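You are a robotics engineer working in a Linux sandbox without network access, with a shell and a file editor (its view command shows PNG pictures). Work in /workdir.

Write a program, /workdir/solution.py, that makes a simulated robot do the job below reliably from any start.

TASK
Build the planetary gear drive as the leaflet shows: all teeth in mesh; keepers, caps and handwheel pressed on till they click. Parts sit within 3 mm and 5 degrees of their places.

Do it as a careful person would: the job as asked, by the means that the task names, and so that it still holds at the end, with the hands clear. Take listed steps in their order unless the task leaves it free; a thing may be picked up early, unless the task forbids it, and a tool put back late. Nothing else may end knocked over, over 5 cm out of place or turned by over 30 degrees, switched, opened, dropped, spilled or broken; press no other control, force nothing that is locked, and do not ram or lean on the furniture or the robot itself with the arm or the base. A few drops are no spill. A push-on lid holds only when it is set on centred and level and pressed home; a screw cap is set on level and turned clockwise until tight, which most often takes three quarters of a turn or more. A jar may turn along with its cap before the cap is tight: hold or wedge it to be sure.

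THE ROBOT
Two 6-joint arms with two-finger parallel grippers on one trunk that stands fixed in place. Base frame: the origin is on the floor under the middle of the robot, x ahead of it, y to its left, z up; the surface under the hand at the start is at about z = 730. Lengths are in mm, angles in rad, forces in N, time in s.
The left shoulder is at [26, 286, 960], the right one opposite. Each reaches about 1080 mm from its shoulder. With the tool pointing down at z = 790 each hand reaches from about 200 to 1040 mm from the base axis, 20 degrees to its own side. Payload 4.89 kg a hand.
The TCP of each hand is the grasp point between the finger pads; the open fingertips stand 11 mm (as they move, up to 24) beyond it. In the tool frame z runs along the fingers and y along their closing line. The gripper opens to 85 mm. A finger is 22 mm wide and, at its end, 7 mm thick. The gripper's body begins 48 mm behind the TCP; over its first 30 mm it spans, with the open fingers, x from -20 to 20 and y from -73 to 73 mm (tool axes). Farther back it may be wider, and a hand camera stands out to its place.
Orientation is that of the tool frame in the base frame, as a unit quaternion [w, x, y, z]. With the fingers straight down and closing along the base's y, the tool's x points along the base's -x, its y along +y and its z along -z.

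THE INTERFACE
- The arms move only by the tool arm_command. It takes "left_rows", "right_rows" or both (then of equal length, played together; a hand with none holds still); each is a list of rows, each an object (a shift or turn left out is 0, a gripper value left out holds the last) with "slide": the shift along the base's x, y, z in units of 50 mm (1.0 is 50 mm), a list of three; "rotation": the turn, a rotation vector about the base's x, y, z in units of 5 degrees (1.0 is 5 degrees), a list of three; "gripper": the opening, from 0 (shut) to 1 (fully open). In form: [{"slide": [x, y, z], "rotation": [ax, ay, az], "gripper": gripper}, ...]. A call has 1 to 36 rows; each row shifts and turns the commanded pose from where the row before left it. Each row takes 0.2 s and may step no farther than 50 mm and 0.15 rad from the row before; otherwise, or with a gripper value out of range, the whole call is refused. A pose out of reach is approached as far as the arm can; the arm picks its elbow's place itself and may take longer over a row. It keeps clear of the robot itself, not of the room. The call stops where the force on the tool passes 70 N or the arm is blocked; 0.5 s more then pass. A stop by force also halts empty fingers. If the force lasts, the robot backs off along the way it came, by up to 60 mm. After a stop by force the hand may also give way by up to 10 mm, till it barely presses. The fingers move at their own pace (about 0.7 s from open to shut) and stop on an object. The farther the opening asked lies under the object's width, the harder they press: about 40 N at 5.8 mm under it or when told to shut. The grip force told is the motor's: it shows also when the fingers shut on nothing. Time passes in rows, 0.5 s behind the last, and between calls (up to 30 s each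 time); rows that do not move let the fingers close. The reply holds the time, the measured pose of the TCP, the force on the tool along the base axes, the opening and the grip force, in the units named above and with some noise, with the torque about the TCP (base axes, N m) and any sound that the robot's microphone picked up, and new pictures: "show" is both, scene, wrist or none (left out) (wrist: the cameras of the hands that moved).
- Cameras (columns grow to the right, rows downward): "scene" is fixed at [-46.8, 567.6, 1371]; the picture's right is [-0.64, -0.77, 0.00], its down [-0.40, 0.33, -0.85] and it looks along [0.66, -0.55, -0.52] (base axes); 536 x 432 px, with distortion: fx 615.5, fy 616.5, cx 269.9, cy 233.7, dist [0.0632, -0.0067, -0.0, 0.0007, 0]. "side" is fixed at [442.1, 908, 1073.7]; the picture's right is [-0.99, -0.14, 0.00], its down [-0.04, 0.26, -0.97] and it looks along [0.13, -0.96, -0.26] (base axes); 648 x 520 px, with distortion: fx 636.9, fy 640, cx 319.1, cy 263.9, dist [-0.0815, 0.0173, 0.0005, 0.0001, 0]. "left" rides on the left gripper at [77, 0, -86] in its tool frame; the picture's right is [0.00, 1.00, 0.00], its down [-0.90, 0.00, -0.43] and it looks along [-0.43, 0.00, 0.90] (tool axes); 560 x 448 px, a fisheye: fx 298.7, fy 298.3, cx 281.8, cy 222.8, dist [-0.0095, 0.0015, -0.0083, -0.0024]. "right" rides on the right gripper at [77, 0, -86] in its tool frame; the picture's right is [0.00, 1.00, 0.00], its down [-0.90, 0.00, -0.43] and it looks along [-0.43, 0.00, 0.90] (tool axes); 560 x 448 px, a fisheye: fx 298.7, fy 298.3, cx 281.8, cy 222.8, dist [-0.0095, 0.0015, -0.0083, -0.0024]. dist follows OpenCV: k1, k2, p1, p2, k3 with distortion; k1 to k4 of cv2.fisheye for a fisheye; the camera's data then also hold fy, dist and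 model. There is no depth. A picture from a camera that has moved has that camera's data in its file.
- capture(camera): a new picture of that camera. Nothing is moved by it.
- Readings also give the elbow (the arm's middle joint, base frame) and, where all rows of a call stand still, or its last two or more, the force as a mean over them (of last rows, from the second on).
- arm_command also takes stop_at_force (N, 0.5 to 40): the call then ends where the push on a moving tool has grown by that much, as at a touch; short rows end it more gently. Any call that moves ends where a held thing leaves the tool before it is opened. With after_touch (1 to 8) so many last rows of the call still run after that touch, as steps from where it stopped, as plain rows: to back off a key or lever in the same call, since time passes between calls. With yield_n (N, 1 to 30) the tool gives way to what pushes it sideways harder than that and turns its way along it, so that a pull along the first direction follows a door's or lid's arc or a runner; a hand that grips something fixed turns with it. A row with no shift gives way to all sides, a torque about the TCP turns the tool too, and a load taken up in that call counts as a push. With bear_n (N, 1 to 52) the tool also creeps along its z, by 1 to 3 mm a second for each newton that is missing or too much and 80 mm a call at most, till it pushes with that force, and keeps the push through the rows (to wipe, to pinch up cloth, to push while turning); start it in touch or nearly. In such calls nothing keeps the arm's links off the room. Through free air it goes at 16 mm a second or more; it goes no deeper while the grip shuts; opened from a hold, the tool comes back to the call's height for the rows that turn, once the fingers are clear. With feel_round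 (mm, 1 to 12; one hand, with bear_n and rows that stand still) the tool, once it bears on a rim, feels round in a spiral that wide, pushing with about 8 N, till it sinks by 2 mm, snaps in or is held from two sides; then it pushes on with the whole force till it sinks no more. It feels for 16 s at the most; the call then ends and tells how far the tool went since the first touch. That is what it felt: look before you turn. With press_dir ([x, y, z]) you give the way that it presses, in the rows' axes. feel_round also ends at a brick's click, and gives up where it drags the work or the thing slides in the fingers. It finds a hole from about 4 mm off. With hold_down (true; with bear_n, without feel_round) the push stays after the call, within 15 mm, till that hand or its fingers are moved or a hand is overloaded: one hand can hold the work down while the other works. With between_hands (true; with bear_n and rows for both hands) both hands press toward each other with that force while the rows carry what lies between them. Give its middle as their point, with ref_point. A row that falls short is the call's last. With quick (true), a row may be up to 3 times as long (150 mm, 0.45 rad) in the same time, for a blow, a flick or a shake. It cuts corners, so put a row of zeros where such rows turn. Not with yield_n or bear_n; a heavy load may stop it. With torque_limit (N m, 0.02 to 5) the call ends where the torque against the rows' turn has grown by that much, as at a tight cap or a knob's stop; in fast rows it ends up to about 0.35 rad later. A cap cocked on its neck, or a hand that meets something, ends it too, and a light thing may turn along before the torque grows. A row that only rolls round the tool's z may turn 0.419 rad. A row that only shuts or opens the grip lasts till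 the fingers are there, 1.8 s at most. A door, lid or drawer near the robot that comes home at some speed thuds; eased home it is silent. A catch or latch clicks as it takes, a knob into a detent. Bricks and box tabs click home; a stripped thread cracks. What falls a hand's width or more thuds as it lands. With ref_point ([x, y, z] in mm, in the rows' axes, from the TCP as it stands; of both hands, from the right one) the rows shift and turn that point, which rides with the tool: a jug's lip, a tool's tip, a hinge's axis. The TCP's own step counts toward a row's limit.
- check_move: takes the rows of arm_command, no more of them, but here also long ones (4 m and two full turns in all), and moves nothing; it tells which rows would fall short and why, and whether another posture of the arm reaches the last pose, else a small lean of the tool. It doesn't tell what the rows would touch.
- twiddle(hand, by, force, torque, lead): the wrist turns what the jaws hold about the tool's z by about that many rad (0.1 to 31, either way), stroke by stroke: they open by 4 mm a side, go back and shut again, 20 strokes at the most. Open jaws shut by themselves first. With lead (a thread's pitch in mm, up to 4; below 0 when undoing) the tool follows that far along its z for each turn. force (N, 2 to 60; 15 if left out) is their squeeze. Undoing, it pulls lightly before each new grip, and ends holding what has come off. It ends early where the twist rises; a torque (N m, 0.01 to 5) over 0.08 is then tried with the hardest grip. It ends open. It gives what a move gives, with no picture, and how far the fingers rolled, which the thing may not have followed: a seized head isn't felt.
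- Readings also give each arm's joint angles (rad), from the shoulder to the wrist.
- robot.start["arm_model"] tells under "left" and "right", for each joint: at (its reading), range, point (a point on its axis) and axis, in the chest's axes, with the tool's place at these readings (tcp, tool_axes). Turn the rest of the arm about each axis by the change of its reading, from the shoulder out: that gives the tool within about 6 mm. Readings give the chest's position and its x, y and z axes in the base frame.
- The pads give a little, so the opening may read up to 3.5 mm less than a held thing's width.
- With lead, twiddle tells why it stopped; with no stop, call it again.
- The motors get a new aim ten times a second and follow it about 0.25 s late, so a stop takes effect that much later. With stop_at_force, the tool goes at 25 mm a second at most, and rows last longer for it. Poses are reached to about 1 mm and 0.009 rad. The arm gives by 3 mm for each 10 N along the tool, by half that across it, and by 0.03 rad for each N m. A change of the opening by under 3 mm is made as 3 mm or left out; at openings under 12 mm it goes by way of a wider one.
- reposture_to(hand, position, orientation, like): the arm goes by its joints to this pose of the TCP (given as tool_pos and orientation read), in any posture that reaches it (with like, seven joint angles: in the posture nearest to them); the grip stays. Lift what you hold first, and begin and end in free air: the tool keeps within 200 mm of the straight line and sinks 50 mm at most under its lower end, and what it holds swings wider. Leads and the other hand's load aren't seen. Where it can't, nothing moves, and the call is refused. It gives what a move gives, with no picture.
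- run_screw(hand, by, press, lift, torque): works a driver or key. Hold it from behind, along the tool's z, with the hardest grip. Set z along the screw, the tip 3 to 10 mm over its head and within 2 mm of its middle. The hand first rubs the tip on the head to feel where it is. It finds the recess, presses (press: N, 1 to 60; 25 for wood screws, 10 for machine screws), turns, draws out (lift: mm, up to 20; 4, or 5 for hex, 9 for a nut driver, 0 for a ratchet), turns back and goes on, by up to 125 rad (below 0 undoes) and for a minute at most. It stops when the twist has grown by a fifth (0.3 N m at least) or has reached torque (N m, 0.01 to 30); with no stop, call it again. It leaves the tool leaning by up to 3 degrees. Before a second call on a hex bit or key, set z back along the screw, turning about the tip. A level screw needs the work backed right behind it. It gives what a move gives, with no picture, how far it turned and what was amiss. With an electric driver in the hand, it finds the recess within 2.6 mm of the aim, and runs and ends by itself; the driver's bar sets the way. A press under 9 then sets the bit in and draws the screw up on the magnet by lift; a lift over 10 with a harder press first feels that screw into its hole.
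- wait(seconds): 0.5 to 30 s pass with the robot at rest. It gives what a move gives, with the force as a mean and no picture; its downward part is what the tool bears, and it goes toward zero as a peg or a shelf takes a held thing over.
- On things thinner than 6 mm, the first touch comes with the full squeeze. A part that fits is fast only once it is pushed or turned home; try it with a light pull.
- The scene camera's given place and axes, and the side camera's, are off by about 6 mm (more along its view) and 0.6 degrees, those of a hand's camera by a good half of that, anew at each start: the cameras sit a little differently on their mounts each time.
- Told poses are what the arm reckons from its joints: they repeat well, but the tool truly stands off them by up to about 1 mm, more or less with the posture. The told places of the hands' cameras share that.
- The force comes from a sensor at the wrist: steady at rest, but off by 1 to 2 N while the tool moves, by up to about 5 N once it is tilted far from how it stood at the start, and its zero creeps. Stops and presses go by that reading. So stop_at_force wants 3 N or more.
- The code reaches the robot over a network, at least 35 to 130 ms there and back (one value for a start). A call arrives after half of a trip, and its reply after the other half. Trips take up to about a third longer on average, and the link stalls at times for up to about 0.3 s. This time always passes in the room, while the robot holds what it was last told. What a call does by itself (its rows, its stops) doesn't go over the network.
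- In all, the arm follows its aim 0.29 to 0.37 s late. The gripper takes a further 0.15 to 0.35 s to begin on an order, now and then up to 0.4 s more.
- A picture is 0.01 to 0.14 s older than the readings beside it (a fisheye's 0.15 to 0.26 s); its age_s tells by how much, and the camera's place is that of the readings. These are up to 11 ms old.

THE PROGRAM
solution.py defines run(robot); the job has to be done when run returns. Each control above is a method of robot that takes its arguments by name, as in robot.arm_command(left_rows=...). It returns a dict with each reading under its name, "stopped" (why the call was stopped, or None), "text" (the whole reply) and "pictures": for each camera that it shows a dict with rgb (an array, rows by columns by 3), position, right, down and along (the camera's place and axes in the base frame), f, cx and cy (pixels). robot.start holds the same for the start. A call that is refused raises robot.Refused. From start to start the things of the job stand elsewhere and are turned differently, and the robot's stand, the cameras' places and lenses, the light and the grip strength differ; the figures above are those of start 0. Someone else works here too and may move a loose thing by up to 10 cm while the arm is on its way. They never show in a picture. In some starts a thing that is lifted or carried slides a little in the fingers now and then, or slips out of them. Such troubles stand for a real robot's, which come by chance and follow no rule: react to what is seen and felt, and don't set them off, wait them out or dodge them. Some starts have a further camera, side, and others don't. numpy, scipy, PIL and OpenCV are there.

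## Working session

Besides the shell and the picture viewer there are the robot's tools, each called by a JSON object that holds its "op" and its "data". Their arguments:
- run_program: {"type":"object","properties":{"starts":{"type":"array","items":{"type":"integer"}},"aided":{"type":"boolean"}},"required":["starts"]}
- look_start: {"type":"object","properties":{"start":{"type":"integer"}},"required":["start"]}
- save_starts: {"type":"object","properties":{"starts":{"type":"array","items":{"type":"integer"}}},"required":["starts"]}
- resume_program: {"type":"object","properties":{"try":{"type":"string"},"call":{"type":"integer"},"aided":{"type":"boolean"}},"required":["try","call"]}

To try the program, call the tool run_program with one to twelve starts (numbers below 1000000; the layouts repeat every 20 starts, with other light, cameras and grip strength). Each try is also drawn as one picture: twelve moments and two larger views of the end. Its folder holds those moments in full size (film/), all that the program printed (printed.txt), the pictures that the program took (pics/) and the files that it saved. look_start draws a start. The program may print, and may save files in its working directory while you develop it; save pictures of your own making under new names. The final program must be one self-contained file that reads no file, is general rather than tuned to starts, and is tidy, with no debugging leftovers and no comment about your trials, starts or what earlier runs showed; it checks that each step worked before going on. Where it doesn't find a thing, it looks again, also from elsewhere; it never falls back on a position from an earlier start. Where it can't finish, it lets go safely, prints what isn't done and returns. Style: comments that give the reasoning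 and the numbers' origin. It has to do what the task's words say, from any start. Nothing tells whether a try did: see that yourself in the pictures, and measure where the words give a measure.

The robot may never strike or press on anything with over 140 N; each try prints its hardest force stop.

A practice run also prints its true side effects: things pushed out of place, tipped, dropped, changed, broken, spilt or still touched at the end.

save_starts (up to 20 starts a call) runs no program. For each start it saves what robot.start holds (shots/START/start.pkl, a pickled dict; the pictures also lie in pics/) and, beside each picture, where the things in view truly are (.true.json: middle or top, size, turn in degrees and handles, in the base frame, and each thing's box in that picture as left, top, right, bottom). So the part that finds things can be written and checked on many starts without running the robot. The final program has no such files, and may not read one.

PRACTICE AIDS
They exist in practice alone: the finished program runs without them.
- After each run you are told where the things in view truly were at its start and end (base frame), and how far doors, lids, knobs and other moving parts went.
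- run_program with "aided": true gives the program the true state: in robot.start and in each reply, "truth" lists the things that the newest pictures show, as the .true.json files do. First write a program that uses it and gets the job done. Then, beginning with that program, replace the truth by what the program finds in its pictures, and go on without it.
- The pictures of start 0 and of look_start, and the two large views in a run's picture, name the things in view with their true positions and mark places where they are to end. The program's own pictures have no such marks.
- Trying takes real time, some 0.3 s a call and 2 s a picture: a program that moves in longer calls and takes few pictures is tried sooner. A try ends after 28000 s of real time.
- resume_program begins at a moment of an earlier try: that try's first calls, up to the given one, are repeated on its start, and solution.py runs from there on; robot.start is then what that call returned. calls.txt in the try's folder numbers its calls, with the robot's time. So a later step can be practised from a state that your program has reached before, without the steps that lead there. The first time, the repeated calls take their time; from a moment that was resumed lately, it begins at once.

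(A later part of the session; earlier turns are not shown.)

{"op": "run_program", "data": {"starts": [60,61,62,63,64,65,66,67,68,69]}}

```text
start 60: the program ran to its end; ended at 669 s after 366 calls; force stops 0; side effects: none; picture: runs/041_start60/film.png
truly, at the start (base frame, mm): ball bearing middle [614.0, 181.0, 735.0], turned 120.0 degrees; ball bearing middle [763.0, -56.0, 735.0], turned -80.0 degrees; ball bearing middle [479.0, 104.0, 735.0], turned -42.0 degrees; ball bearing middle [447.0, -228.0, 735.0], turned -120.0 degrees; planet gear middle [589.0, -167.0, 736.0], turned 30.0 degrees; planet gear middle [793.0, 72.0, 736.0], turned 77.0 degrees; planet gear middle [716.0, 351.0, 736.0], turned 88.0 degrees; sun gear middle [503.0, 266.0, 747.0], turned 26.0 degrees; ring gear middle [743.0, 214.0, 736.0], turned -100.0 degrees; planet carrier middle [719.0, -325.0, 735.0], turned -110.0 degrees; pin cap middle [515.0, 40.0, 736.0], turned -169.0 degrees; pin cap middle [473.0, 13.0, 736.0], turned -160.0 degrees; pin cap middle [766.0, -233.0, 736.0], turned 82.0 degrees; ribbed handwheel middle [752.0, -167.0, 738.0], turned -95.0 degrees; ring keeper middle [620.0, -332.0, 740.0], turned -124.0 degrees; ring keeper middle [815.0, -216.0, 740.0], turned 174.0 degrees
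truly, at the end (base frame, mm): ball bearing middle [666.0, 10.0, 743.0], turned 116.0 degrees; ball bearing middle [604.0, -25.0, 743.0], turned -70.0 degrees; ball bearing middle [625.0, 10.0, 743.0], turned -41.0 degrees; ball bearing middle [605.0, 45.0, 743.0], turned -130.0 degrees; planet gear middle [605.0, -25.0, 744.0], turned 49.0 degrees; planet gear middle [605.0, 45.0, 744.0], turned 48.0 degrees; planet gear middle [666.0, 10.0, 744.0], turned 96.0 degrees; sun gear middle [625.0, 10.0, 755.0], turned 29.0 degrees; ring gear middle [626.0, 10.0, 744.0], turned -77.0 degrees; planet carrier middle [635.0, 10.0, 754.0], turned -90.0 degrees; pin cap middle [666.0, 10.0, 767.0], turned -170.0 degrees; pin cap middle [605.0, 45.0, 767.0], turned -160.0 degrees; pin cap middle [605.0, -25.0, 767.0], turned 81.0 degrees; ribbed handwheel middle [625.0, 10.0, 770.0], turned -94.0 degrees; ring keeper middle [625.0, 93.0, 749.0], turned -124.0 degrees; ring keeper middle [625.0, -73.0, 749.0], turned 174.0 degrees
Step 16: the wheel slid in the fingers.
The drive is built.

start 61: the program ran to its end; ended at 600 s after 335 calls; force stops 0; side effects: none; picture: runs/041_start61/film.png
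truly, at the start (base frame, mm): ball bearing middle [513.0, -186.0, 735.0], turned -128.0 degrees; ball bearing middle [664.0, -240.0, 735.0], turned 57.0 degrees; ball bearing middle [474.0, -284.0, 735.0], turned -63.0 degrees; ball bearing middle [410.0, -217.0, 735.0], turned 85.0 degrees; planet gear middle [294.0, 194.0, 736.0], turned -163.0 degrees; planet gear middle [333.0, 102.0, 736.0], turned 97.0 degrees; planet gear middle [510.0, 167.0, 736.0], turned 71.0 degrees; sun gear middle [656.0, 159.0, 747.0], turned -122.0 degrees; ring gear middle [691.0, 322.0, 736.0], turned -101.0 degrees; planet carrier middle [729.0, -58.0, 735.0], turned 179.0 degrees; pin cap middle [536.0, -269.0, 736.0], turned 118.0 degrees; pin cap middle [803.0, -250.0, 736.0], turned -54.0 degrees; pin cap middle [415.0, 112.0, 736.0], turned -138.0 degrees; ribbed handwheel middle [601.0, -151.0, 738.0], turned -119.0 degrees; ring keeper middle [594.0, -280.0, 740.0], turned 64.0 degrees; ring keeper middle [447.0, -17.0, 740.0], turned -142.0 degrees
truly, at the end (base frame, mm): ball bearing middle [555.0, 45.0, 743.0], turned -137.0 degrees; ball bearing middle [556.0, -25.0, 743.0], turned 68.0 degrees; ball bearing middle [576.0, 10.0, 743.0], turned -64.0 degrees; ball bearing middle [616.0, 10.0, 743.0], turned 84.0 degrees; planet gear middle [616.0, 10.0, 744.0], turned -169.0 degrees; planet gear middle [556.0, -25.0, 744.0], turned 120.0 degrees; planet gear middle [556.0, 45.0, 744.0], turned 23.0 degrees; sun gear middle [576.0, 10.0, 755.0], turned -119.0 degrees; ring gear middle [576.0, 9.0, 744.0], turned -77.0 degrees; planet carrier middle [571.0, 1.0, 754.0], turned 150.0 degrees; pin cap middle [555.0, 45.0, 767.0], turned 118.0 degrees; pin cap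 middle [555.0, -25.0, 767.0], turned -64.0 degrees; pin cap middle [616.0, 10.0, 767.0], turned -138.0 degrees; ribbed handwheel middle [576.0, 10.0, 770.0], turned -122.0 degrees; ring keeper middle [575.0, 93.0, 749.0], turned 64.0 degrees; ring keeper middle [576.0, -73.0, 749.0], turned -142.0 degrees
The drive is built.

start 62: the program ran to its end; ended at 614 s after 336 calls; force stops 0; side effects: none; picture: runs/041_start62/film.png
truly, at the start (base frame, mm): ball bearing middle [781.0, -62.0, 735.0], turned 33.0 degrees; ball bearing middle [772.0, -12.0, 735.0], turned -8.0 degrees; ball bearing middle [604.0, -222.0, 735.0], turned -132.0 degrees; ball bearing middle [636.0, -139.0, 735.0], turned -150.0 degrees; planet gear middle [387.0, 35.0, 736.0], turned -47.0 degrees; planet gear middle [442.0, -135.0, 736.0], turned -79.0 degrees; planet gear middle [575.0, 211.0, 736.0], turned 47.0 degrees; sun gear middle [316.0, 117.0, 747.0], turned 136.0 degrees; ring gear middle [766.0, 225.0, 736.0], turned -90.0 degrees; planet carrier middle [785.0, 92.0, 735.0], turned -6.0 degrees; pin cap middle [469.0, -359.0, 736.0], turned -159.0 degrees; pin cap middle [680.0, -146.0, 736.0], turned 34.0 degrees; pin cap middle [508.0, -230.0, 736.0], turned -72.0 degrees; ribbed handwheel middle [770.0, -167.0, 738.0], turned 171.0 degrees; ring keeper middle [691.0, -189.0, 740.0], turned 69.0 degrees; ring keeper middle [761.0, -241.0, 740.0], turned 93.0 degrees
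truly, at the end (base frame, mm): ball bearing middle [605.0, 45.0, 743.0], turned 24.0 degrees; ball bearing middle [605.0, -25.0, 743.0], turned 3.0 degrees; ball bearing middle [666.0, 10.0, 743.0], turned -132.0 degrees; ball bearing middle [625.0, 10.0, 743.0], turned -149.0 degrees; planet gear middle [606.0, 44.0, 744.0], turned -74.0 degrees; planet gear middle [666.0, 10.0, 744.0], turned -73.0 degrees; planet gear middle [606.0, -25.0, 744.0], turned 73.0 degrees; sun gear middle [625.0, 9.0, 755.0], turned 152.0 degrees; ring gear middle [627.0, 10.0, 744.0], turned -111.0 degrees; planet carrier middle [621.0, 18.0, 754.0], turned 30.0 degrees; pin cap middle [605.0, 45.0, 767.0], turned -159.0 degrees; pin cap middle [666.0, 10.0, 767.0], turned 35.0 degrees; pin cap middle [605.0, -25.0, 767.0], turned -72.0 degrees; ribbed handwheel middle [625.0, 9.0, 770.0], turned 164.0 degrees; ring keeper middle [625.0, 93.0, 749.0], turned 69.0 degrees; ring keeper middle [626.0, -73.0, 749.0], turned 93.0 degrees
The drive is built.

start 63: the program ran to its end; ended at 630 s after 336 calls; force stops 0; side effects: none; picture: runs/041_start63/film.png
truly, at the start (base frame, mm): ball bearing middle [614.0, 175.0, 735.0], turned -1.0 degrees; ball bearing middle [656.0, -128.0, 735.0], turned -48.0 degrees; ball bearing middle [492.0, -117.0, 735.0], turned 101.0 degrees; ball bearing middle [450.0, -179.0, 735.0], turned -157.0 degrees; planet gear middle [451.0, -36.0, 736.0], turned -47.0 degrees; planet gear middle [504.0, 247.0, 736.0], turned 107.0 degrees; planet gear middle [591.0, 285.0, 736.0], turned 126.0 degrees; sun gear middle [387.0, 89.0, 747.0], turned 99.0 degrees; ring gear middle [732.0, 252.0, 736.0], turned -94.0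 degrees; planet carrier middle [787.0, -83.0, 735.0], turned -180.0 degrees; pin cap middle [550.0, -196.0, 736.0], turned 50.0 degrees; pin cap middle [727.0, -229.0, 736.0], turned -17.0 degrees; pin cap middle [706.0, -273.0, 736.0], turned 7.0 degrees; ribbed handwheel middle [802.0, -211.0, 738.0], turned -86.0 degrees; ring keeper middle [452.0, 53.0, 740.0], turned -110.0 degrees; ring keeper middle [639.0, -211.0, 740.0], turned 21.0 degrees
truly, at the end (base frame, mm): ball bearing middle [605.0, 45.0, 743.0], turned -11.0 degrees; ball bearing middle [666.0, 10.0, 743.0], turned -48.0 degrees; ball bearing middle [626.0, 10.0, 743.0], turned 100.0 degrees; ball bearing middle [606.0, -25.0, 743.0], turned -147.0 degrees; planet gear middle [666.0, 10.0, 744.0], turned -48.0 degrees; planet gear middle [606.0, -25.0, 744.0], turned 119.0 degrees; planet gear middle [606.0, 45.0, 744.0], turned 95.0 degrees; sun gear middle [626.0, 10.0, 755.0], turned 91.0 degrees; ring gear middle [626.0, 10.0, 744.0], turned -120.0 degrees; planet carrier middle [621.0, 1.0, 754.0], turned 150.0 degrees; pin cap middle [605.0, -25.0, 767.0], turned 50.0 degrees; pin cap middle [666.0, 10.0, 767.0], turned -17.0 degrees; pin cap middle [605.0, 45.0, 767.0], turned 7.0 degrees; ribbed handwheel middle [626.0, 10.0, 770.0], turned -93.0 degrees; ring keeper middle [625.0, 93.0, 749.0], turned -110.0 degrees; ring keeper middle [626.0, -73.0, 749.0], turned 21.0 degrees
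The drive is built.

start 64: the program ran to its end; ended at 835 s after 453 calls; force stops 0; side effects: none; picture: runs/041_start64/film.png
truly, at the start (base frame, mm): ball bearing middle [447.0, -16.0, 735.0], turned -76.0 degrees; ball bearing middle [553.0, -146.0, 735.0], turned 38.0 degrees; ball bearing middle [699.0, -25.0, 735.0], turned -8.0 degrees; ball bearing middle [570.0, -259.0, 735.0], turned -23.0 degrees; planet gear middle [548.0, 168.0, 736.0], turned 70.0 degrees; planet gear middle [529.0, 266.0, 736.0], turned 119.0 degrees; planet gear middle [739.0, 46.0, 736.0], turned 126.0 degrees; sun gear middle [733.0, 354.0, 747.0], turned -59.0 degrees; ring gear middle [708.0, 220.0, 736.0], turned -94.0 degrees; planet carrier middle [732.0, -209.0, 735.0], turned 89.0 degrees; pin cap middle [591.0, -311.0, 736.0], turned -120.0 degrees; pin cap middle [686.0, -315.0, 736.0], turned -167.0 degrees; pin cap middle [732.0, -70.0, 736.0], turned -180.0 degrees; ribbed handwheel middle [507.0, -415.0, 738.0], turned -99.0 degrees; ring keeper middle [520.0, -318.0, 740.0], turned 1.0 degrees; ring keeper middle [497.0, -182.0, 740.0], turned 136.0 degrees
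truly, at the end (base frame, mm): ball bearing middle [575.0, 11.0, 743.0], turned -79.0 degrees; ball bearing middle [555.0, 46.0, 743.0], turned 30.0 degrees; ball bearing middle [554.0, -24.0, 743.0], turned 37.0 degrees; ball bearing middle [616.0, 11.0, 743.0], turned -23.0 degrees; planet gear middle [556.0, 46.0, 744.0], turned 47.0 degrees; planet gear middle [616.0, 11.0, 744.0], turned 120.0 degrees; planet gear middle [555.0, -24.0, 744.0], turned 144.0 degrees; sun gear middle [576.0, 11.0, 755.0], turned -60.0 degrees; ring gear middle [576.0, 11.0, 744.0], turned -121.0 degrees; planet carrier middle [570.0, 19.0, 754.0], turned 30.0 degrees; pin cap middle [555.0, 46.0, 767.0], turned -120.0 degrees; pin cap middle [555.0, -25.0, 767.0], turned -166.0 degrees; pin cap middle [616.0, 10.0, 767.0], turned -7.0 degrees; ribbed handwheel middle [576.0, 11.0, 770.0], turned -106.0 degrees; ring keeper middle [575.0, 93.0, 749.0], turned 1.0 degrees; ring keeper middle [575.0, -73.0, 749.0], turned 136.0 degrees
Step 4: the fingers closed to 13 mm on the bearing.
Step 13: the right arm: stopped in row 2 (right hand): the held thing left the tool; the commanded pose is now the measured one.
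Step 15: the cap slid in the fingers.
The drive is built.

start 65: the program ran to its end; ended at 693 s after 357 calls; force stops 0; side effects: none; picture: runs/041_start65/film.png
truly, at the start (base frame, mm): ball bearing middle [442.0, 50.0, 735.0], turned -158.0 degrees; ball bearing middle [546.0, -361.0, 735.0], turned -44.0 degrees; ball bearing middle [430.0, -425.0, 735.0], turned 77.0 degrees; ball bearing middle [569.0, -199.0, 735.0], turned 95.0 degrees; planet gear middle [432.0, 208.0, 736.0], turned -14.0 degrees; planet gear middle [557.0, 316.0, 736.0], turned 60.0 degrees; planet gear middle [501.0, -93.0, 736.0], turned -172.0 degrees; sun gear middle [798.0, 102.0, 747.0], turned -131.0 degrees; ring gear middle [724.0, 256.0, 736.0], turned 43.0 degrees; planet carrier middle [778.0, -287.0, 735.0], turned -97.0 degrees; pin cap middle [427.0, -115.0, 736.0], turned 37.0 degrees; pin cap middle [613.0, -205.0, 736.0], turned -72.0 degrees; pin cap middle [670.0, -247.0, 736.0], turned 13.0 degrees; ribbed handwheel middle [570.0, -292.0, 738.0], turned -143.0 degrees; ring keeper middle [812.0, -168.0, 740.0], turned 144.0 degrees; ring keeper middle [755.0, -183.0, 740.0], turned 159.0 degrees
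truly, at the end (base frame, mm): ball bearing middle [625.0, -39.0, 743.0], turned -158.0 degrees; ball bearing middle [665.0, -40.0, 743.0], turned -45.0 degrees; ball bearing middle [604.0, -74.0, 743.0], turned 87.0 degrees; ball bearing middle [605.0, -4.0, 743.0], turned 85.0 degrees; planet gear middle [605.0, -5.0, 744.0], turned -48.0 degrees; planet gear middle [666.0, -40.0, 744.0], turned 48.0 degrees; planet gear middle [604.0, -74.0, 744.0], turned -144.0 degrees; sun gear middle [625.0, -40.0, 755.0], turned -121.0 degrees; ring gear middle [625.0, -40.0, 744.0], turned 69.0 degrees; planet carrier middle [635.0, -39.0, 754.0], turned -90.0 degrees; pin cap middle [665.0, -39.0, 767.0], turned 37.0 degrees; pin cap middle [605.0, -4.0, 767.0], turned -72.0 degrees; pin cap middle [605.0, -74.0, 767.0], turned 12.0 degrees; ribbed handwheel middle [625.0, -40.0, 770.0], turned -137.0 degrees; ring keeper middle [625.0, -122.0, 749.0], turned 144.0 degrees; ring keeper middle [625.0, 44.0, 749.0], turned 159.0 degrees
Step 5: the planet is no longer where it was seen.
The drive is built.

start 66: the program ran to its end; ended at 755 s after 394 calls; force stops 0; side effects: none; picture: runs/041_start66/film.png
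truly, at the start (base frame, mm): ball bearing middle [465.0, -126.0, 735.0], turned 116.0 degrees; ball bearing middle [577.0, -356.0, 735.0], turned -91.0 degrees; ball bearing middle [778.0, -314.0, 735.0], turned 62.0 degrees; ball bearing middle [595.0, -272.0, 735.0], turned 23.0 degrees; planet gear middle [733.0, 353.0, 736.0], turned 67.0 degrees; planet gear middle [649.0, 391.0, 736.0], turned -107.0 degrees; planet gear middle [551.0, 222.0, 736.0], turned -103.0 degrees; sun gear middle [462.0, -64.0, 747.0], turned 145.0 degrees; ring gear middle [766.0, 225.0, 736.0], turned -90.0 degrees; planet carrier middle [691.0, -312.0, 735.0], turned 20.0 degrees; pin cap middle [434.0, 22.0, 736.0], turned 132.0 degrees; pin cap middle [784.0, 16.0, 736.0], turned 124.0 degrees; pin cap middle [735.0, -149.0, 736.0], turned 156.0 degrees; ribbed handwheel middle [624.0, -433.0, 738.0], turned 48.0 degrees; ring keeper middle [492.0, 15.0, 740.0], turned 25.0 degrees; ring keeper middle [762.0, 116.0, 740.0], turned -87.0 degrees
truly, at the end (base frame, mm): ball bearing middle [626.0, 9.0, 743.0], turned 115.0 degrees; ball bearing middle [606.0, 45.0, 743.0], turned -101.0 degrees; ball bearing middle [605.0, -26.0, 743.0], turned 76.0 degrees; ball bearing middle [666.0, 9.0, 743.0], turned 18.0 degrees; planet gear middle [666.0, 10.0, 744.0], turned 71.0 degrees; planet gear middle [605.0, -26.0, 744.0], turned -121.0 degrees; planet gear middle [606.0, 44.0, 744.0], turned -120.0 degrees; sun gear middle [626.0, 9.0, 755.0], turned 152.0 degrees; ring gear middle [626.0, 9.0, 744.0], turned -112.0 degrees; planet carrier middle [621.0, 19.0, 754.0], turned 30.0 degrees; pin cap middle [666.0, 10.0, 767.0], turned 133.0 degrees; pin cap middle [605.0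, 45.0, 767.0], turned 125.0 degrees; pin cap middle [605.0, -26.0, 767.0], turned 156.0 degrees; ribbed handwheel middle [626.0, 9.0, 770.0], turned 43.0 degrees; ring keeper middle [625.0, 93.0, 749.0], turned 26.0 degrees; ring keeper middle [626.0, -73.0, 749.0], turned -87.0 degrees
Step 2: the bearing is no longer where it was seen.
Step 7: the planet slid in the fingers.
The drive is built.

start 67: the program ran to its end; ended at 717 s after 398 calls; force stops 0; side effects: none; picture: runs/041_start67/film.png
truly, at the start (base frame, mm): ball bearing middle [367.0, -313.0, 735.0], turned -48.0 degrees; ball bearing middle [687.0, 30.0, 735.0], turned -93.0 degrees; ball bearing middle [413.0, -212.0, 735.0], turned 13.0 degrees; ball bearing middle [608.0, -370.0, 735.0], turned -163.0 degrees; planet gear middle [527.0, 286.0, 736.0], turned -7.0 degrees; planet gear middle [353.0, 254.0, 736.0], turned 161.0 degrees; planet gear middle [362.0, 106.0, 736.0], turned 132.0 degrees; sun gear middle [377.0, 351.0, 747.0], turned -5.0 degrees; ring gear middle [673.0, 277.0, 736.0], turned 32.0 degrees; planet carrier middle [667.0, -195.0, 735.0], turned -47.0 degrees; pin cap middle [328.0, -240.0, 736.0], turned 82.0 degrees; pin cap middle [556.0, -245.0, 736.0], turned -119.0 degrees; pin cap middle [542.0, -132.0, 736.0], turned -155.0 degrees; ribbed handwheel middle [481.0, -245.0, 738.0], turned -141.0 degrees; ring keeper middle [744.0, 66.0, 740.0], turned 56.0 degrees; ring keeper middle [484.0, -174.0, 740.0], turned -46.0 degrees
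truly, at the end (base frame, mm): ball bearing middle [576.0, 10.0, 743.0], turned -49.0 degrees; ball bearing middle [556.0, -25.0, 743.0], turned -84.0 degrees; ball bearing middle [616.0, 10.0, 743.0], turned 14.0 degrees; ball bearing middle [555.0, 45.0, 743.0], turned -172.0 degrees; planet gear middle [556.0, 44.0, 744.0], turned -24.0 degrees; planet gear middle [556.0, -25.0, 744.0], turned -167.0 degrees; planet gear middle [616.0, 10.0, 744.0], turned 144.0 degrees; sun gear middle [576.0, 10.0, 755.0], turned 0.0 degrees; ring gear middle [576.0, 10.0, 744.0], turned 60.0 degrees; planet carrier middle [586.0, 10.0, 754.0], turned -90.0 degrees; pin cap middle [555.0, -25.0, 767.0], turned 82.0 degrees; pin cap middle [555.0, 45.0, 767.0], turned -119.0 degrees; pin cap middle [616.0, 10.0, 767.0], turned -155.0 degrees; ribbed handwheel middle [576.0, 10.0, 770.0], turned -136.0 degrees; ring keeper middle [575.0, -73.0, 749.0], turned 56.0 degrees; ring keeper middle [575.0, 93.0, 749.0], turned -46.0 degrees
Step 9: the left arm: stopped in row 6 (left hand): the held thing left the tool; the commanded pose is now the measured one.
Step 9: the fingers closed to 7 mm on the ring.
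The drive is built.

start 68: the program ran to its end; ended at 626 s after 336 calls; force stops 0; side effects: none; picture: runs/041_start68/film.png
truly, at the start (base frame, mm): ball bearing middle [505.0, -298.0, 735.0], turned 115.0 degrees; ball bearing middle [875.0, -226.0, 735.0], turned -148.0 degrees; ball bearing middle [802.0, -152.0, 735.0], turned 151.0 degrees; ball bearing middle [829.0, -250.0, 735.0], turned -51.0 degrees; planet gear middle [621.0, 213.0, 736.0], turned 78.0 degrees; planet gear middle [673.0, 351.0, 736.0], turned -135.0 degrees; planet gear middle [581.0, 93.0, 736.0], turned 39.0 degrees; sun gear middle [894.0, 65.0, 747.0], turned -90.0 degrees; ring gear middle [842.0, 282.0, 736.0], turned 80.0 degrees; planet carrier middle [623.0, -206.0, 735.0], turned 179.0 degrees; pin cap middle [836.0, 132.0, 736.0], turned -9.0 degrees; pin cap middle [831.0, -334.0, 736.0], turned 170.0 degrees; pin cap middle [548.0, -90.0, 736.0], turned 128.0 degrees; ribbed handwheel middle [704.0, -379.0, 738.0], turned -50.0 degrees; ring keeper middle [745.0, -169.0, 740.0], turned 170.0 degrees; ring keeper middle [571.0, -2.0, 740.0], turned 6.0 degrees
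truly, at the end (base frame, mm): ball bearing middle [726.0, 9.0, 743.0], turned 115.0 degrees; ball bearing middle [705.0, -26.0, 743.0], turned -138.0 degrees; ball bearing middle [705.0, 44.0, 743.0], turned 142.0 degrees; ball bearing middle [766.0, 10.0, 743.0], turned -51.0 degrees; planet gear middle [705.0, 45.0, 744.0], turned 48.0 degrees; planet gear middle [766.0, 9.0, 744.0], turned -144.0 degrees; planet gear middle [705.0, -26.0, 744.0], turned 71.0 degrees; sun gear middle [726.0, 9.0, 755.0], turned -88.0 degrees; ring gear middle [726.0, 10.0, 744.0], turned 51.0 degrees; planet carrier middle [721.0, 0.0, 754.0], turned 150.0 degrees; pin cap middle [705.0, 45.0, 767.0], turned -10.0 degrees; pin cap middle [705.0, -26.0, 767.0], turned 170.0 degrees; pin cap middle [766.0, 10.0, 767.0], turned 128.0 degrees; ribbed handwheel middle [726.0, 9.0, 770.0], turned -48.0 degrees; ring keeper middle [726.0, 93.0, 749.0], turned 170.0 degrees; ring keeper middle [726.0, -73.0, 749.0], turned 6.0 degrees
The drive is built.

start 69: the program ran to its end; ended at 659 s after 355 calls; force stops 0; side effects: none; picture: runs/041_start69/film.png
truly, at the start (base frame, mm): ball bearing middle [770.0, -17.0, 735.0], turned -91.0 degrees; ball bearing middle [475.0, 36.0, 735.0], turned 33.0 degrees; ball bearing middle [623.0, -365.0, 735.0], turned 91.0 degrees; ball bearing middle [460.0, -319.0, 735.0], turned 165.0 degrees; planet gear middle [784.0, 54.0, 736.0], turned -160.0 degrees; planet gear middle [477.0, 211.0, 736.0], turned 31.0 degrees; planet gear middle [544.0, 368.0, 736.0], turned -15.0 degrees; sun gear middle [482.0, 96.0, 747.0], turned -113.0 degrees; ring gear middle [746.0, 222.0, 736.0], turned -92.0 degrees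; planet carrier middle [770.0, -138.0, 735.0], turned -89.0 degrees; pin cap middle [518.0, -207.0, 736.0], turned -58.0 degrees; pin cap middle [691.0, -260.0, 736.0], turned -18.0 degrees; pin cap middle [470.0, -280.0, 736.0], turned 14.0 degrees; ribbed handwheel middle [593.0, -211.0, 738.0], turned -54.0 degrees; ring keeper middle [820.0, -57.0, 740.0], turned 117.0 degrees; ring keeper middle [771.0, -244.0, 740.0], turned -172.0 degrees
truly, at the end (base frame, mm): ball bearing middle [605.0, -25.0, 743.0], turned -79.0 degrees; ball bearing middle [666.0, 10.0, 743.0], turned 34.0 degrees; ball bearing middle [605.0, 45.0, 743.0], turned 87.0 degrees; ball bearing middle [625.0, 10.0, 743.0], turned 135.0 degrees; planet gear middle [666.0, 10.0, 744.0], turned -169.0 degrees; planet gear middle [605.0, -25.0, 744.0], turned 47.0 degrees; planet gear middle [606.0, 45.0, 744.0], turned -49.0 degrees; sun gear middle [626.0, 10.0, 755.0], turned -118.0 degrees; ring gear middle [626.0, 10.0, 744.0], turned -120.0 degrees; planet carrier middle [636.0, 10.0, 754.0], turned -90.0 degrees; pin cap middle [605.0, -25.0, 767.0], turned -58.0 degrees; pin cap middle [666.0, 10.0, 767.0], turned -19.0 degrees; pin cap middle [605.0, 45.0, 767.0], turned 14.0 degrees; ribbed handwheel middle [626.0, 10.0, 770.0], turned -47.0 degrees; ring keeper middle [625.0, 93.0, 749.0], turned 118.0 degrees; ring keeper middle [625.0, -73.0, 749.0], turned -171.0 degrees
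Step 3: the fingers closed to 13 mm on the bearing.
The drive is built.
```

{"op": "run_program", "data": {"starts": [70,71,72,73,74,75,76,77,78,79]}}

```text
start 70: the program ran to its end; ended at 614 s after 338 calls; force stops 0; side effects: none; picture: runs/042_start70/film.png
truly, at the start (base frame, mm): ball bearing middle [883.0, -69.0, 735.0], turned -127.0 degrees; ball bearing middle [480.0, -333.0, 735.0], turned -142.0 degrees; ball bearing middle [481.0, -75.0, 735.0], turned 17.0 degrees; ball bearing middle [671.0, -343.0, 735.0], turned 36.0 degrees; planet gear middle [695.0, 235.0, 736.0], turned 146.0 degrees; planet gear middle [595.0, 39.0, 736.0], turned -143.0 degrees; planet gear middle [682.0, 99.0, 736.0], turned -156.0 degrees; sun gear middle [886.0, -147.0, 747.0], turned -158.0 degrees; ring gear middle [866.0, 125.0, 736.0], turned -90.0 degrees; planet carrier middle [824.0, -266.0, 735.0], turned 1.0 degrees; pin cap middle [902.0, -244.0, 736.0], turned 51.0 degrees; pin cap middle [572.0, -498.0, 736.0], turned 77.0 degrees; pin cap middle [631.0, -434.0, 736.0], turned -35.0 degrees; ribbed handwheel middle [761.0, -491.0, 738.0], turned 14.0 degrees; ring keeper middle [752.0, 55.0, 740.0], turned 99.0 degrees; ring keeper middle [923.0, -338.0, 740.0], turned 140.0 degrees
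truly, at the end (base frame, mm): ball bearing middle [705.0, -125.0, 743.0], turned -116.0 degrees; ball bearing middle [725.0, -90.0, 743.0], turned -142.0 degrees; ball bearing middle [705.0, -55.0, 743.0], turned 7.0 degrees; ball bearing middle [765.0, -90.0, 743.0], turned 35.0 degrees; planet gear middle [765.0, -90.0, 744.0], turned 144.0 degrees; planet gear middle [705.0, -125.0, 744.0], turned -120.0 degrees; planet gear middle [705.0, -55.0, 744.0], turned -167.0 degrees; sun gear middle [725.0, -90.0, 755.0], turned -150.0 degrees; ring gear middle [725.0, -90.0, 744.0], turned -60.0 degrees; planet carrier middle [720.0, -81.0, 754.0], turned 30.0 degrees; pin cap middle [704.0, -55.0, 767.0], turned 51.0 degrees; pin cap middle [704.0, -125.0, 767.0], turned 77.0 degrees; pin cap middle [765.0, -90.0, 767.0], turned -36.0 degrees; ribbed handwheel middle [725.0, -90.0, 770.0], turned 13.0 degrees; ring keeper middle [725.0, -7.0, 749.0], turned 99.0 degrees; ring keeper middle [725.0, -173.0, 749.0], turned 141.0 degrees
The drive is built.

start 71: the program ran to its end; ended at 681 s after 366 calls; force stops 0; side effects: none; picture: runs/042_start71/film.png
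truly, at the start (base frame, mm): ball bearing middle [813.0, -283.0, 735.0], turned -147.0 degrees; ball bearing middle [741.0, -212.0, 735.0], turned -21.0 degrees; ball bearing middle [698.0, -134.0, 735.0], turned 90.0 degrees; ball bearing middle [495.0, -115.0, 735.0], turned -60.0 degrees; planet gear middle [638.0, 336.0, 736.0], turned 119.0 degrees; planet gear middle [630.0, 221.0, 736.0], turned 135.0 degrees; planet gear middle [393.0, 141.0, 736.0], turned 142.0 degrees; sun gear middle [801.0, 45.0, 747.0], turned -141.0 degrees; ring gear middle [776.0, 306.0, 736.0], turned 0.0 degrees; planet carrier middle [778.0, -129.0, 735.0], turned 9.0 degrees; pin cap middle [563.0, -234.0, 736.0], turned -106.0 degrees; pin cap middle [520.0, 0.0, 736.0], turned -83.0 degrees; pin cap middle [747.0, -385.0, 736.0], turned 48.0 degrees; ribbed handwheel middle [726.0, -311.0, 738.0], turned -93.0 degrees; ring keeper middle [609.0, -154.0, 740.0], turned 37.0 degrees; ring keeper middle [427.0, -394.0, 740.0], turned -85.0 degrees
truly, at the end (base frame, mm): ball bearing middle [605.0, -25.0, 743.0], turned -137.0 degrees; ball bearing middle [605.0, 45.0, 743.0], turned -32.0 degrees; ball bearing middle [666.0, 10.0, 743.0], turned 142.0 degrees; ball bearing middle [626.0, 10.0, 743.0], turned -62.0 degrees; planet gear middle [605.0, -25.0, 744.0], turned 142.0 degrees; planet gear middle [605.0, 45.0, 744.0], turned 118.0 degrees; planet gear middle [666.0, 10.0, 744.0], turned 142.0 degrees; sun gear middle [626.0, 10.0, 755.0], turned -147.0 degrees; ring gear middle [625.0, 10.0, 744.0], turned -26.0 degrees; planet carrier middle [621.0, 18.0, 754.0], turned 30.0 degrees; pin cap middle [666.0, 10.0, 767.0], turned -107.0 degrees; pin cap middle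 [605.0, 45.0, 767.0], turned -83.0 degrees; pin cap middle [605.0, -25.0, 767.0], turned 48.0 degrees; ribbed handwheel middle [626.0, 10.0, 770.0], turned -93.0 degrees; ring keeper middle [625.0, 93.0, 749.0], turned 37.0 degrees; ring keeper middle [626.0, -73.0, 749.0], turned -85.0 degrees
Step 9: the left arm: stopped in row 1 (left hand): the held thing left the tool; the commanded pose is now the measured one.
The drive is built.

start 72: the program ran to its end; ended at 689 s after 380 calls; force stops 0; side effects: none; picture: runs/042_start72/film.png
truly, at the start (base frame, mm): ball bearing middle [498.0, -294.0, 735.0], turned -102.0 degrees; ball bearing middle [755.0, -190.0, 735.0], turned -170.0 degrees; ball bearing middle [389.0, -226.0, 735.0], turned -68.0 degrees; ball bearing middle [585.0, -161.0, 735.0], turned 98.0 degrees; planet gear middle [441.0, 21.0, 736.0], turned 103.0 degrees; planet gear middle [448.0, 210.0, 736.0], turned -140.0 degrees; planet gear middle [545.0, 231.0, 736.0], turned -52.0 degrees; sun gear middle [487.0, 373.0, 747.0], turned -93.0 degrees; ring gear middle [705.0, 247.0, 736.0], turned -86.0 degrees; planet carrier middle [735.0, -277.0, 735.0], turned -13.0 degrees; pin cap middle [547.0, -359.0, 736.0], turned 148.0 degrees; pin cap middle [440.0, -104.0, 736.0], turned 94.0 degrees; pin cap middle [764.0, -9.0, 736.0], turned -59.0 degrees; ribbed handwheel middle [721.0, 60.0, 738.0], turned -143.0 degrees; ring keeper middle [486.0, -211.0, 740.0], turned -93.0 degrees; ring keeper middle [726.0, -59.0, 740.0], turned -5.0 degrees
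truly, at the end (base frame, mm): ball bearing middle [576.0, 11.0, 743.0], turned -101.0 degrees; ball bearing middle [555.0, -24.0, 743.0], turned -160.0 degrees; ball bearing middle [555.0, 46.0, 743.0], turned -78.0 degrees; ball bearing middle [616.0, 11.0, 743.0], turned 91.0 degrees; planet gear middle [616.0, 11.0, 744.0], turned 96.0 degrees; planet gear middle [555.0, -24.0, 744.0], turned -120.0 degrees; planet gear middle [555.0, 46.0, 744.0], turned -72.0 degrees; sun gear middle [576.0, 11.0, 755.0], turned -89.0 degrees; ring gear middle [576.0, 11.0, 744.0], turned -60.0 degrees; planet carrier middle [571.0, 19.0, 754.0], turned 30.0 degrees; pin cap middle [555.0, 46.0, 767.0], turned 148.0 degrees; pin cap middle [555.0, -24.0, 767.0], turned 94.0 degrees; pin cap middle [616.0, 11.0, 767.0], turned -59.0 degrees; ribbed handwheel middle [576.0, 11.0, 770.0], turned -137.0 degrees; ring keeper middle [575.0, 94.0, 749.0], turned -94.0 degrees; ring keeper middle [576.0, -72.0, 749.0], turned -6.0 degrees
Step 2: the right arm: stopped in row 4 (right hand): the held thing left the tool; the commanded pose is now the measured one.
Step 2: the fingers closed to 13 mm on the bearing.
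The drive is built.

start 73: the program ran to its end; ended at 817 s after 443 calls; force stops 1, the hardest at 76 N; side effects: none; picture: runs/042_start73/film.png
truly, at the start (base frame, mm): ball bearing middle [618.0, -189.0, 735.0], turned 110.0 degrees; ball bearing middle [427.0, -319.0, 735.0], turned -34.0 degrees; ball bearing middle [520.0, -299.0, 735.0], turned -60.0 degrees; ball bearing middle [598.0, -241.0, 735.0], turned 150.0 degrees; planet gear middle [576.0, 178.0, 736.0], turned -84.0 degrees; planet gear middle [337.0, 141.0, 736.0], turned 9.0 degrees; planet gear middle [500.0, 247.0, 736.0], turned 25.0 degrees; sun gear middle [431.0, 48.0, 747.0], turned 150.0 degrees; ring gear middle [704.0, 238.0, 736.0], turned 96.0 degrees; planet carrier middle [670.0, -349.0, 735.0], turned -53.0 degrees; pin cap middle [427.0, -126.0, 736.0], turned 38.0 degrees; pin cap middle [814.0, -49.0, 736.0], turned -82.0 degrees; pin cap middle [615.0, -129.0, 736.0], turned -24.0 degrees; ribbed handwheel middle [784.0, 23.0, 738.0], turned -86.0 degrees; ring keeper middle [510.0, 56.0, 740.0], turned 90.0 degrees; ring keeper middle [743.0, -110.0, 740.0], turned -71.0 degrees
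truly, at the end (base frame, mm): ball bearing middle [605.0, 44.0, 743.0], turned 100.0 degrees; ball bearing middle [605.0, -25.0, 743.0], turned -28.0 degrees; ball bearing middle [625.0, 10.0, 743.0], turned -61.0 degrees; ball bearing middle [665.0, 10.0, 743.0], turned 150.0 degrees; planet gear middle [605.0, -25.0, 744.0], turned -52.0 degrees; planet gear middle [666.0, 10.0, 744.0], turned 0.0 degrees; planet gear middle [605.0, 44.0, 744.0], turned -1.0 degrees; sun gear middle [625.0, 9.0, 755.0], turned 152.0 degrees; ring gear middle [624.0, 10.0, 744.0], turned 68.0 degrees; planet carrier middle [635.0, 9.0, 754.0], turned -90.0 degrees; pin cap middle [665.0, 10.0, 767.0], turned 39.0 degrees; pin cap middle [605.0, -25.0, 767.0], turned -82.0 degrees; pin cap middle [605.0, 45.0, 767.0], turned -23.0 degrees; ribbed handwheel middle [625.0, 9.0, 770.0], turned -92.0 degrees; ring keeper middle [625.0, 93.0, 749.0], turned 89.0 degrees; ring keeper middle [625.0, -73.0, 749.0], turned -71.0 degrees
Step 1: the right arm: stopped in row 3 (right hand): the held thing left the tool; the commanded pose is now the measured one.
Step 3: the bearing slid in the fingers.
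Step 9: the left arm: stopped in row 5 (left hand): the force on the tool passed its limit at 76 N (the readings are from after the stop); the commanded pose .
Step 9: the left arm: stopped in row 3 (left hand): the held thing left the tool; the commanded pose is now the measured one.
The drive is built.

start 74: the program ran to its end; ended at 640 s after 338 calls; force stops 0; side effects: none; picture: runs/042_start74/film.png
truly, at the start (base frame, mm): ball bearing middle [463.0, -27.0, 735.0], turned -77.0 degrees; ball bearing middle [800.0, -167.0, 735.0], turned -106.0 degrees; ball bearing middle [635.0, -237.0, 735.0], turned 179.0 degrees; ball bearing middle [549.0, -151.0, 735.0], turned -159.0 degrees; planet gear middle [549.0, 262.0, 736.0], turned -107.0 degrees; planet gear middle [397.0, 83.0, 736.0], turned 32.0 degrees; planet gear middle [503.0, 39.0, 736.0], turned 98.0 degrees; sun gear middle [700.0, 354.0, 747.0], turned -19.0 degrees; ring gear middle [690.0, 215.0, 736.0], turned 2.0 degrees; planet carrier middle [745.0, -260.0, 735.0], turned -81.0 degrees; pin cap middle [463.0, -162.0, 736.0], turned 45.0 degrees; pin cap middle [634.0, -170.0, 736.0], turned 84.0 degrees; pin cap middle [543.0, -288.0, 736.0], turned 114.0 degrees; ribbed handwheel middle [607.0, -309.0, 738.0], turned -121.0 degrees; ring keeper middle [419.0, -88.0, 740.0], turned 106.0 degrees; ring keeper middle [773.0, -67.0, 740.0], turned -72.0 degrees
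truly, at the end (base frame, mm): ball bearing middle [626.0, 10.0, 743.0], turned -78.0 degrees; ball bearing middle [605.0, -25.0, 743.0], turned -96.0 degrees; ball bearing middle [666.0, 10.0, 743.0], turned 179.0 degrees; ball bearing middle [605.0, 45.0, 743.0], turned -169.0 degrees; planet gear middle [606.0, -25.0, 744.0], turned -73.0 degrees; planet gear middle [606.0, 45.0, 744.0], turned 0.0 degrees; planet gear middle [667.0, 10.0, 744.0], turned 96.0 degrees; sun gear middle [626.0, 10.0, 755.0], turned -29.0 degrees; ring gear middle [626.0, 10.0, 744.0], turned -26.0 degrees; planet carrier middle [636.0, 10.0, 754.0], turned -90.0 degrees; pin cap middle [605.0, 45.0, 767.0], turned 45.0 degrees; pin cap middle [666.0, 10.0, 767.0], turned 83.0 degrees; pin cap middle [605.0, -25.0, 767.0], turned 114.0 degrees; ribbed handwheel middle [626.0, 10.0, 770.0], turned -121.0 degrees; ring keeper middle [625.0, 93.0, 749.0], turned 105.0 degrees; ring keeper middle [625.0, -73.0, 749.0], turned -72.0 degrees
The drive is built.

start 75: the program ran to its end; ended at 665 s after 355 calls; force stops 0; side effects: none; picture: runs/042_start75/film.png
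truly, at the start (base frame, mm): ball bearing middle [461.0, -162.0, 735.0], turned 43.0 degrees; ball bearing middle [759.0, -95.0, 735.0], turned -138.0 degrees; ball bearing middle [442.0, -336.0, 735.0], turned -46.0 degrees; ball bearing middle [431.0, -43.0, 735.0], turned 130.0 degrees; planet gear middle [374.0, 271.0, 736.0], turned 36.0 degrees; planet gear middle [471.0, 144.0, 736.0], turned 161.0 degrees; planet gear middle [587.0, 149.0, 736.0], turned -31.0 degrees; sun gear middle [710.0, 24.0, 747.0], turned -40.0 degrees; ring gear middle [716.0, 175.0, 736.0], turned -90.0 degrees; planet carrier middle [732.0, -334.0, 735.0], turned -171.0 degrees; pin cap middle [305.0, -16.0, 736.0], turned 146.0 degrees; pin cap middle [442.0, 82.0, 736.0], turned 63.0 degrees; pin cap middle [705.0, -75.0, 736.0], turned -114.0 degrees; ribbed handwheel middle [617.0, -388.0, 738.0], turned 115.0 degrees; ring keeper middle [657.0, -179.0, 740.0], turned -111.0 degrees; ring keeper middle [412.0, 33.0, 740.0], turned -5.0 degrees
truly, at the end (base frame, mm): ball bearing middle [575.0, -41.0, 743.0], turned 47.0 degrees; ball bearing middle [556.0, -75.0, 743.0], turned -128.0 degrees; ball bearing middle [616.0, -40.0, 743.0], turned -46.0 degrees; ball bearing middle [555.0, -5.0, 743.0], turned 120.0 degrees; planet gear middle [617.0, -40.0, 744.0], turned 49.0 degrees; planet gear middle [556.0, -5.0, 744.0], turned 143.0 degrees; planet gear middle [556.0, -75.0, 744.0], turned -1.0 degrees; sun gear middle [575.0, -41.0, 755.0], turned -29.0 degrees; ring gear middle [576.0, -40.0, 744.0], turned -112.0 degrees; planet carrier middle [570.0, -49.0, 754.0], turned 150.0 degrees; pin cap middle [555.0, -75.0, 767.0], turned 146.0 degrees; pin cap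 middle [555.0, -5.0, 767.0], turned 63.0 degrees; pin cap middle [616.0, -40.0, 767.0], turned -114.0 degrees; ribbed handwheel middle [575.0, -41.0, 770.0], turned 118.0 degrees; ring keeper middle [575.0, 43.0, 749.0], turned -60.0 degrees; ring keeper middle [576.0, -123.0, 749.0], turned -6.0 degrees
Step 1: the fingers closed to 13 mm on the bearing.
The drive is built.

start 76: the program ran to its end; ended at 619 s after 335 calls; force stops 0; side effects: none; picture: runs/042_start76/film.png
truly, at the start (base frame, mm): ball bearing middle [528.0, -259.0, 735.0], turned 151.0 degrees; ball bearing middle [629.0, -203.0, 735.0], turned 158.0 degrees; ball bearing middle [764.0, -208.0, 735.0], turned 82.0 degrees; ball bearing middle [508.0, -145.0, 735.0], turned 133.0 degrees; planet gear middle [619.0, 118.0, 736.0], turned -81.0 degrees; planet gear middle [465.0, 1.0, 736.0], turned -180.0 degrees; planet gear middle [534.0, -2.0, 736.0], turned 176.0 degrees; sun gear middle [548.0, 183.0, 747.0], turned -24.0 degrees; ring gear middle [797.0, 239.0, 736.0], turned 1.0 degrees; planet carrier middle [819.0, -325.0, 735.0], turned -79.0 degrees; pin cap middle [820.0, -197.0, 736.0], turned -152.0 degrees; pin cap middle [787.0, -52.0, 736.0], turned -146.0 degrees; pin cap middle [564.0, -88.0, 736.0], turned -34.0 degrees; ribbed handwheel middle [619.0, -278.0, 738.0], turned 1.0 degrees; ring keeper middle [572.0, -335.0, 740.0], turned -157.0 degrees; ring keeper middle [836.0, -124.0, 740.0], turned 80.0 degrees
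truly, at the end (base frame, mm): ball bearing middle [716.0, -39.0, 743.0], turned 151.0 degrees; ball bearing middle [655.0, -5.0, 743.0], turned 147.0 degrees; ball bearing middle [655.0, -74.0, 743.0], turned 92.0 degrees; ball bearing middle [675.0, -40.0, 743.0], turned 131.0 degrees; planet gear middle [655.0, -5.0, 744.0], turned -119.0 degrees; planet gear middle [655.0, -74.0, 744.0], turned -148.0 degrees; planet gear middle [715.0, -39.0, 744.0], turned 168.0 degrees; sun gear middle [676.0, -40.0, 755.0], turned -28.0 degrees; ring gear middle [674.0, -39.0, 744.0], turned -26.0 degrees; planet carrier middle [685.0, -40.0, 754.0], turned -89.0 degrees; pin cap middle [655.0, -75.0, 767.0], turned -152.0 degrees; pin cap middle [655.0, -5.0, 767.0], turned -146.0 degrees; pin cap middle [716.0, -39.0, 767.0], turned -34.0 degrees; ribbed handwheel middle [676.0, -40.0, 770.0], turned -1.0 degrees; ring keeper middle [675.0, 43.0, 749.0], turned -157.0 degrees; ring keeper middle [676.0, -123.0, 749.0], turned 79.0 degrees
The drive is built.

start 77: the program ran to its end; ended at 618 s after 336 calls; force stops 0; side effects: none; picture: runs/042_start77/film.png
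truly, at the start (base frame, mm): ball bearing middle [632.0, -156.0, 735.0], turned -110.0 degrees; ball bearing middle [514.0, 37.0, 735.0], turned 32.0 degrees; ball bearing middle [504.0, -65.0, 735.0], turned 81.0 degrees; ball bearing middle [534.0, -304.0, 735.0], turned -45.0 degrees; planet gear middle [849.0, 18.0, 736.0], turned -103.0 degrees; planet gear middle [598.0, 289.0, 736.0], turned -86.0 degrees; planet gear middle [451.0, 177.0, 736.0], turned -131.0 degrees; sun gear middle [596.0, 372.0, 747.0], turned -176.0 degrees; ring gear middle [793.0, 226.0, 736.0], turned -96.0 degrees; planet carrier middle [744.0, -305.0, 735.0], turned -92.0 degrees; pin cap middle [562.0, -187.0, 736.0], turned -96.0 degrees; pin cap middle [507.0, -364.0, 736.0], turned 173.0 degrees; pin cap middle [467.0, -95.0, 736.0], turned 5.0 degrees; ribbed handwheel middle [581.0, -246.0, 738.0], turned -80.0 degrees; ring keeper middle [794.0, -126.0, 740.0], turned 72.0 degrees; ring keeper middle [651.0, -249.0, 740.0], turned -117.0 degrees
truly, at the end (base frame, mm): ball bearing middle [656.0, -26.0, 743.0], turned -100.0 degrees; ball bearing middle [655.0, 45.0, 743.0], turned 22.0 degrees; ball bearing middle [716.0, 9.0, 743.0], turned 81.0 degrees; ball bearing middle [676.0, 10.0, 743.0], turned -45.0 degrees; planet gear middle [655.0, 44.0, 744.0], turned -120.0 degrees; planet gear middle [656.0, -26.0, 744.0], turned -72.0 degrees; planet gear middle [716.0, 9.0, 744.0], turned -119.0 degrees; sun gear middle [676.0, 9.0, 755.0], turned -180.0 degrees; ring gear middle [676.0, 9.0, 744.0], turned -69.0 degrees; planet carrier middle [686.0, 10.0, 754.0], turned -90.0 degrees; pin cap middle [655.0, -25.0, 767.0], turned -96.0 degrees; pin cap middle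 [716.0, 10.0, 767.0], turned 173.0 degrees; pin cap middle [655.0, 45.0, 767.0], turned 5.0 degrees; ribbed handwheel middle [676.0, 9.0, 770.0], turned -77.0 degrees; ring keeper middle [675.0, 93.0, 749.0], turned 72.0 degrees; ring keeper middle [675.0, -73.0, 749.0], turned -117.0 degrees
The drive is built.

start 78: the program ran to its end; ended at 639 s after 360 calls; force stops 0; side effects: none; picture: runs/042_start78/film.png
truly, at the start (base frame, mm): ball bearing middle [374.0, -18.0, 735.0], turned -47.0 degrees; ball bearing middle [486.0, -231.0, 735.0], turned 107.0 degrees; ball bearing middle [529.0, -184.0, 735.0], turned 86.0 degrees; ball bearing middle [706.0, -195.0, 735.0], turned -130.0 degrees; planet gear middle [299.0, 56.0, 736.0], turned -147.0 degrees; planet gear middle [461.0, 130.0, 736.0], turned -73.0 degrees; planet gear middle [706.0, -58.0, 736.0], turned -155.0 degrees; sun gear middle [651.0, 100.0, 747.0], turned -80.0 degrees; ring gear middle [674.0, 222.0, 736.0], turned -95.0 degrees; planet carrier middle [710.0, -319.0, 735.0], turned -157.0 degrees; pin cap middle [505.0, -353.0, 736.0], turned 173.0 degrees; pin cap middle [537.0, -407.0, 736.0], turned -138.0 degrees; pin cap middle [667.0, -415.0, 736.0], turned 59.0 degrees; ribbed handwheel middle [597.0, -231.0, 738.0], turned -142.0 degrees; ring keeper middle [575.0, -455.0, 740.0], turned -158.0 degrees; ring keeper middle [366.0, -126.0, 740.0], turned -126.0 degrees
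truly, at the end (base frame, mm): ball bearing middle [575.0, -40.0, 743.0], turned -47.0 degrees; ball bearing middle [615.0, -41.0, 743.0], turned 106.0 degrees; ball bearing middle [555.0, -5.0, 743.0], turned 76.0 degrees; ball bearing middle [555.0, -76.0, 743.0], turned -75.0 degrees; planet gear middle [555.0, -6.0, 744.0], turned -168.0 degrees; planet gear middle [616.0, -41.0, 744.0], turned -72.0 degrees; planet gear middle [555.0, -76.0, 744.0], turned -120.0 degrees; sun gear middle [575.0, -40.0, 755.0], turned -90.0 degrees; ring gear middle [575.0, -41.0, 744.0], turned -120.0 degrees; planet carrier middle [570.0, -49.0, 754.0], turned 150.0 degrees; pin cap middle [615.0, -40.0, 767.0], turned 173.0 degrees; pin cap middle [554.0, -5.0, 767.0], turned -138.0 degrees; pin cap middle [554.0, -76.0, 767.0], turned 59.0 degrees; ribbed handwheel middle [575.0, -40.0, 770.0], turned -137.0 degrees; ring keeper middle [575.0, -123.0, 749.0], turned -158.0 degrees; ring keeper middle [575.0, 43.0, 749.0], turned -126.0 degrees
Step 4: the right arm: stopped in row 4 (right hand): the held thing left the tool; the commanded pose is now the measured one.
The drive is built.

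start 79: the program ran to its end; ended at 727 s after 384 calls; force stops 0; side effects: none; picture: runs/042_start79/film.png
truly, at the start (base frame, mm): ball bearing middle [320.0, -299.0, 735.0], turned 49.0 degrees; ball bearing middle [719.0, -105.0, 735.0], turned -159.0 degrees; ball bearing middle [548.0, -361.0, 735.0], turned -131.0 degrees; ball bearing middle [585.0, -221.0, 735.0], turned 49.0 degrees; planet gear middle [513.0, 343.0, 736.0], turned -37.0 degrees; planet gear middle [307.0, 86.0, 736.0], turned -37.0 degrees; planet gear middle [398.0, -55.0, 736.0], turned -40.0 degrees; sun gear middle [469.0, 213.0, 747.0], turned 47.0 degrees; ring gear middle [703.0, 208.0, 736.0], turned -83.0 degrees; planet carrier middle [727.0, -319.0, 735.0], turned 64.0 degrees; pin cap middle [714.0, -205.0, 736.0], turned 92.0 degrees; pin cap middle [683.0, 12.0, 736.0], turned 167.0 degrees; pin cap middle [491.0, -182.0, 736.0], turned 111.0 degrees; ribbed handwheel middle [542.0, -298.0, 738.0], turned 174.0 degrees; ring keeper middle [752.0, -40.0, 740.0], turned -102.0 degrees; ring keeper middle [458.0, -270.0, 740.0], turned 133.0 degrees
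truly, at the end (base frame, mm): ball bearing middle [576.0, -40.0, 743.0], turned 51.0 degrees; ball bearing middle [555.0, -75.0, 743.0], turned -149.0 degrees; ball bearing middle [555.0, -5.0, 743.0], turned -140.0 degrees; ball bearing middle [616.0, -40.0, 743.0], turned 50.0 degrees; planet gear middle [616.0, -40.0, 744.0], turned -48.0 degrees; planet gear middle [555.0, -75.0, 744.0], turned -25.0 degrees; planet gear middle [555.0, -5.0, 744.0], turned -73.0 degrees; sun gear middle [576.0, -39.0, 755.0], turned 60.0 degrees; ring gear middle [575.0, -39.0, 744.0], turned -112.0 degrees; planet carrier middle [571.0, -31.0, 754.0], turned 30.0 degrees; pin cap middle [555.0, -75.0, 767.0], turned 92.0 degrees; pin cap middle [616.0, -40.0, 767.0], turned 167.0 degrees; pin cap middle [555.0, -5.0, 767.0], turned 71.0 degrees; ribbed handwheel middle [576.0, -39.0, 770.0], turned 178.0 degrees; ring keeper middle [575.0, -123.0, 749.0], turned -102.0 degrees; ring keeper middle [575.0, 43.0, 749.0], turned 133.0 degrees
Step 1: the bearing is no longer where it was seen.
Step 12: the carrier slid in the fingers.
The drive is built.
```

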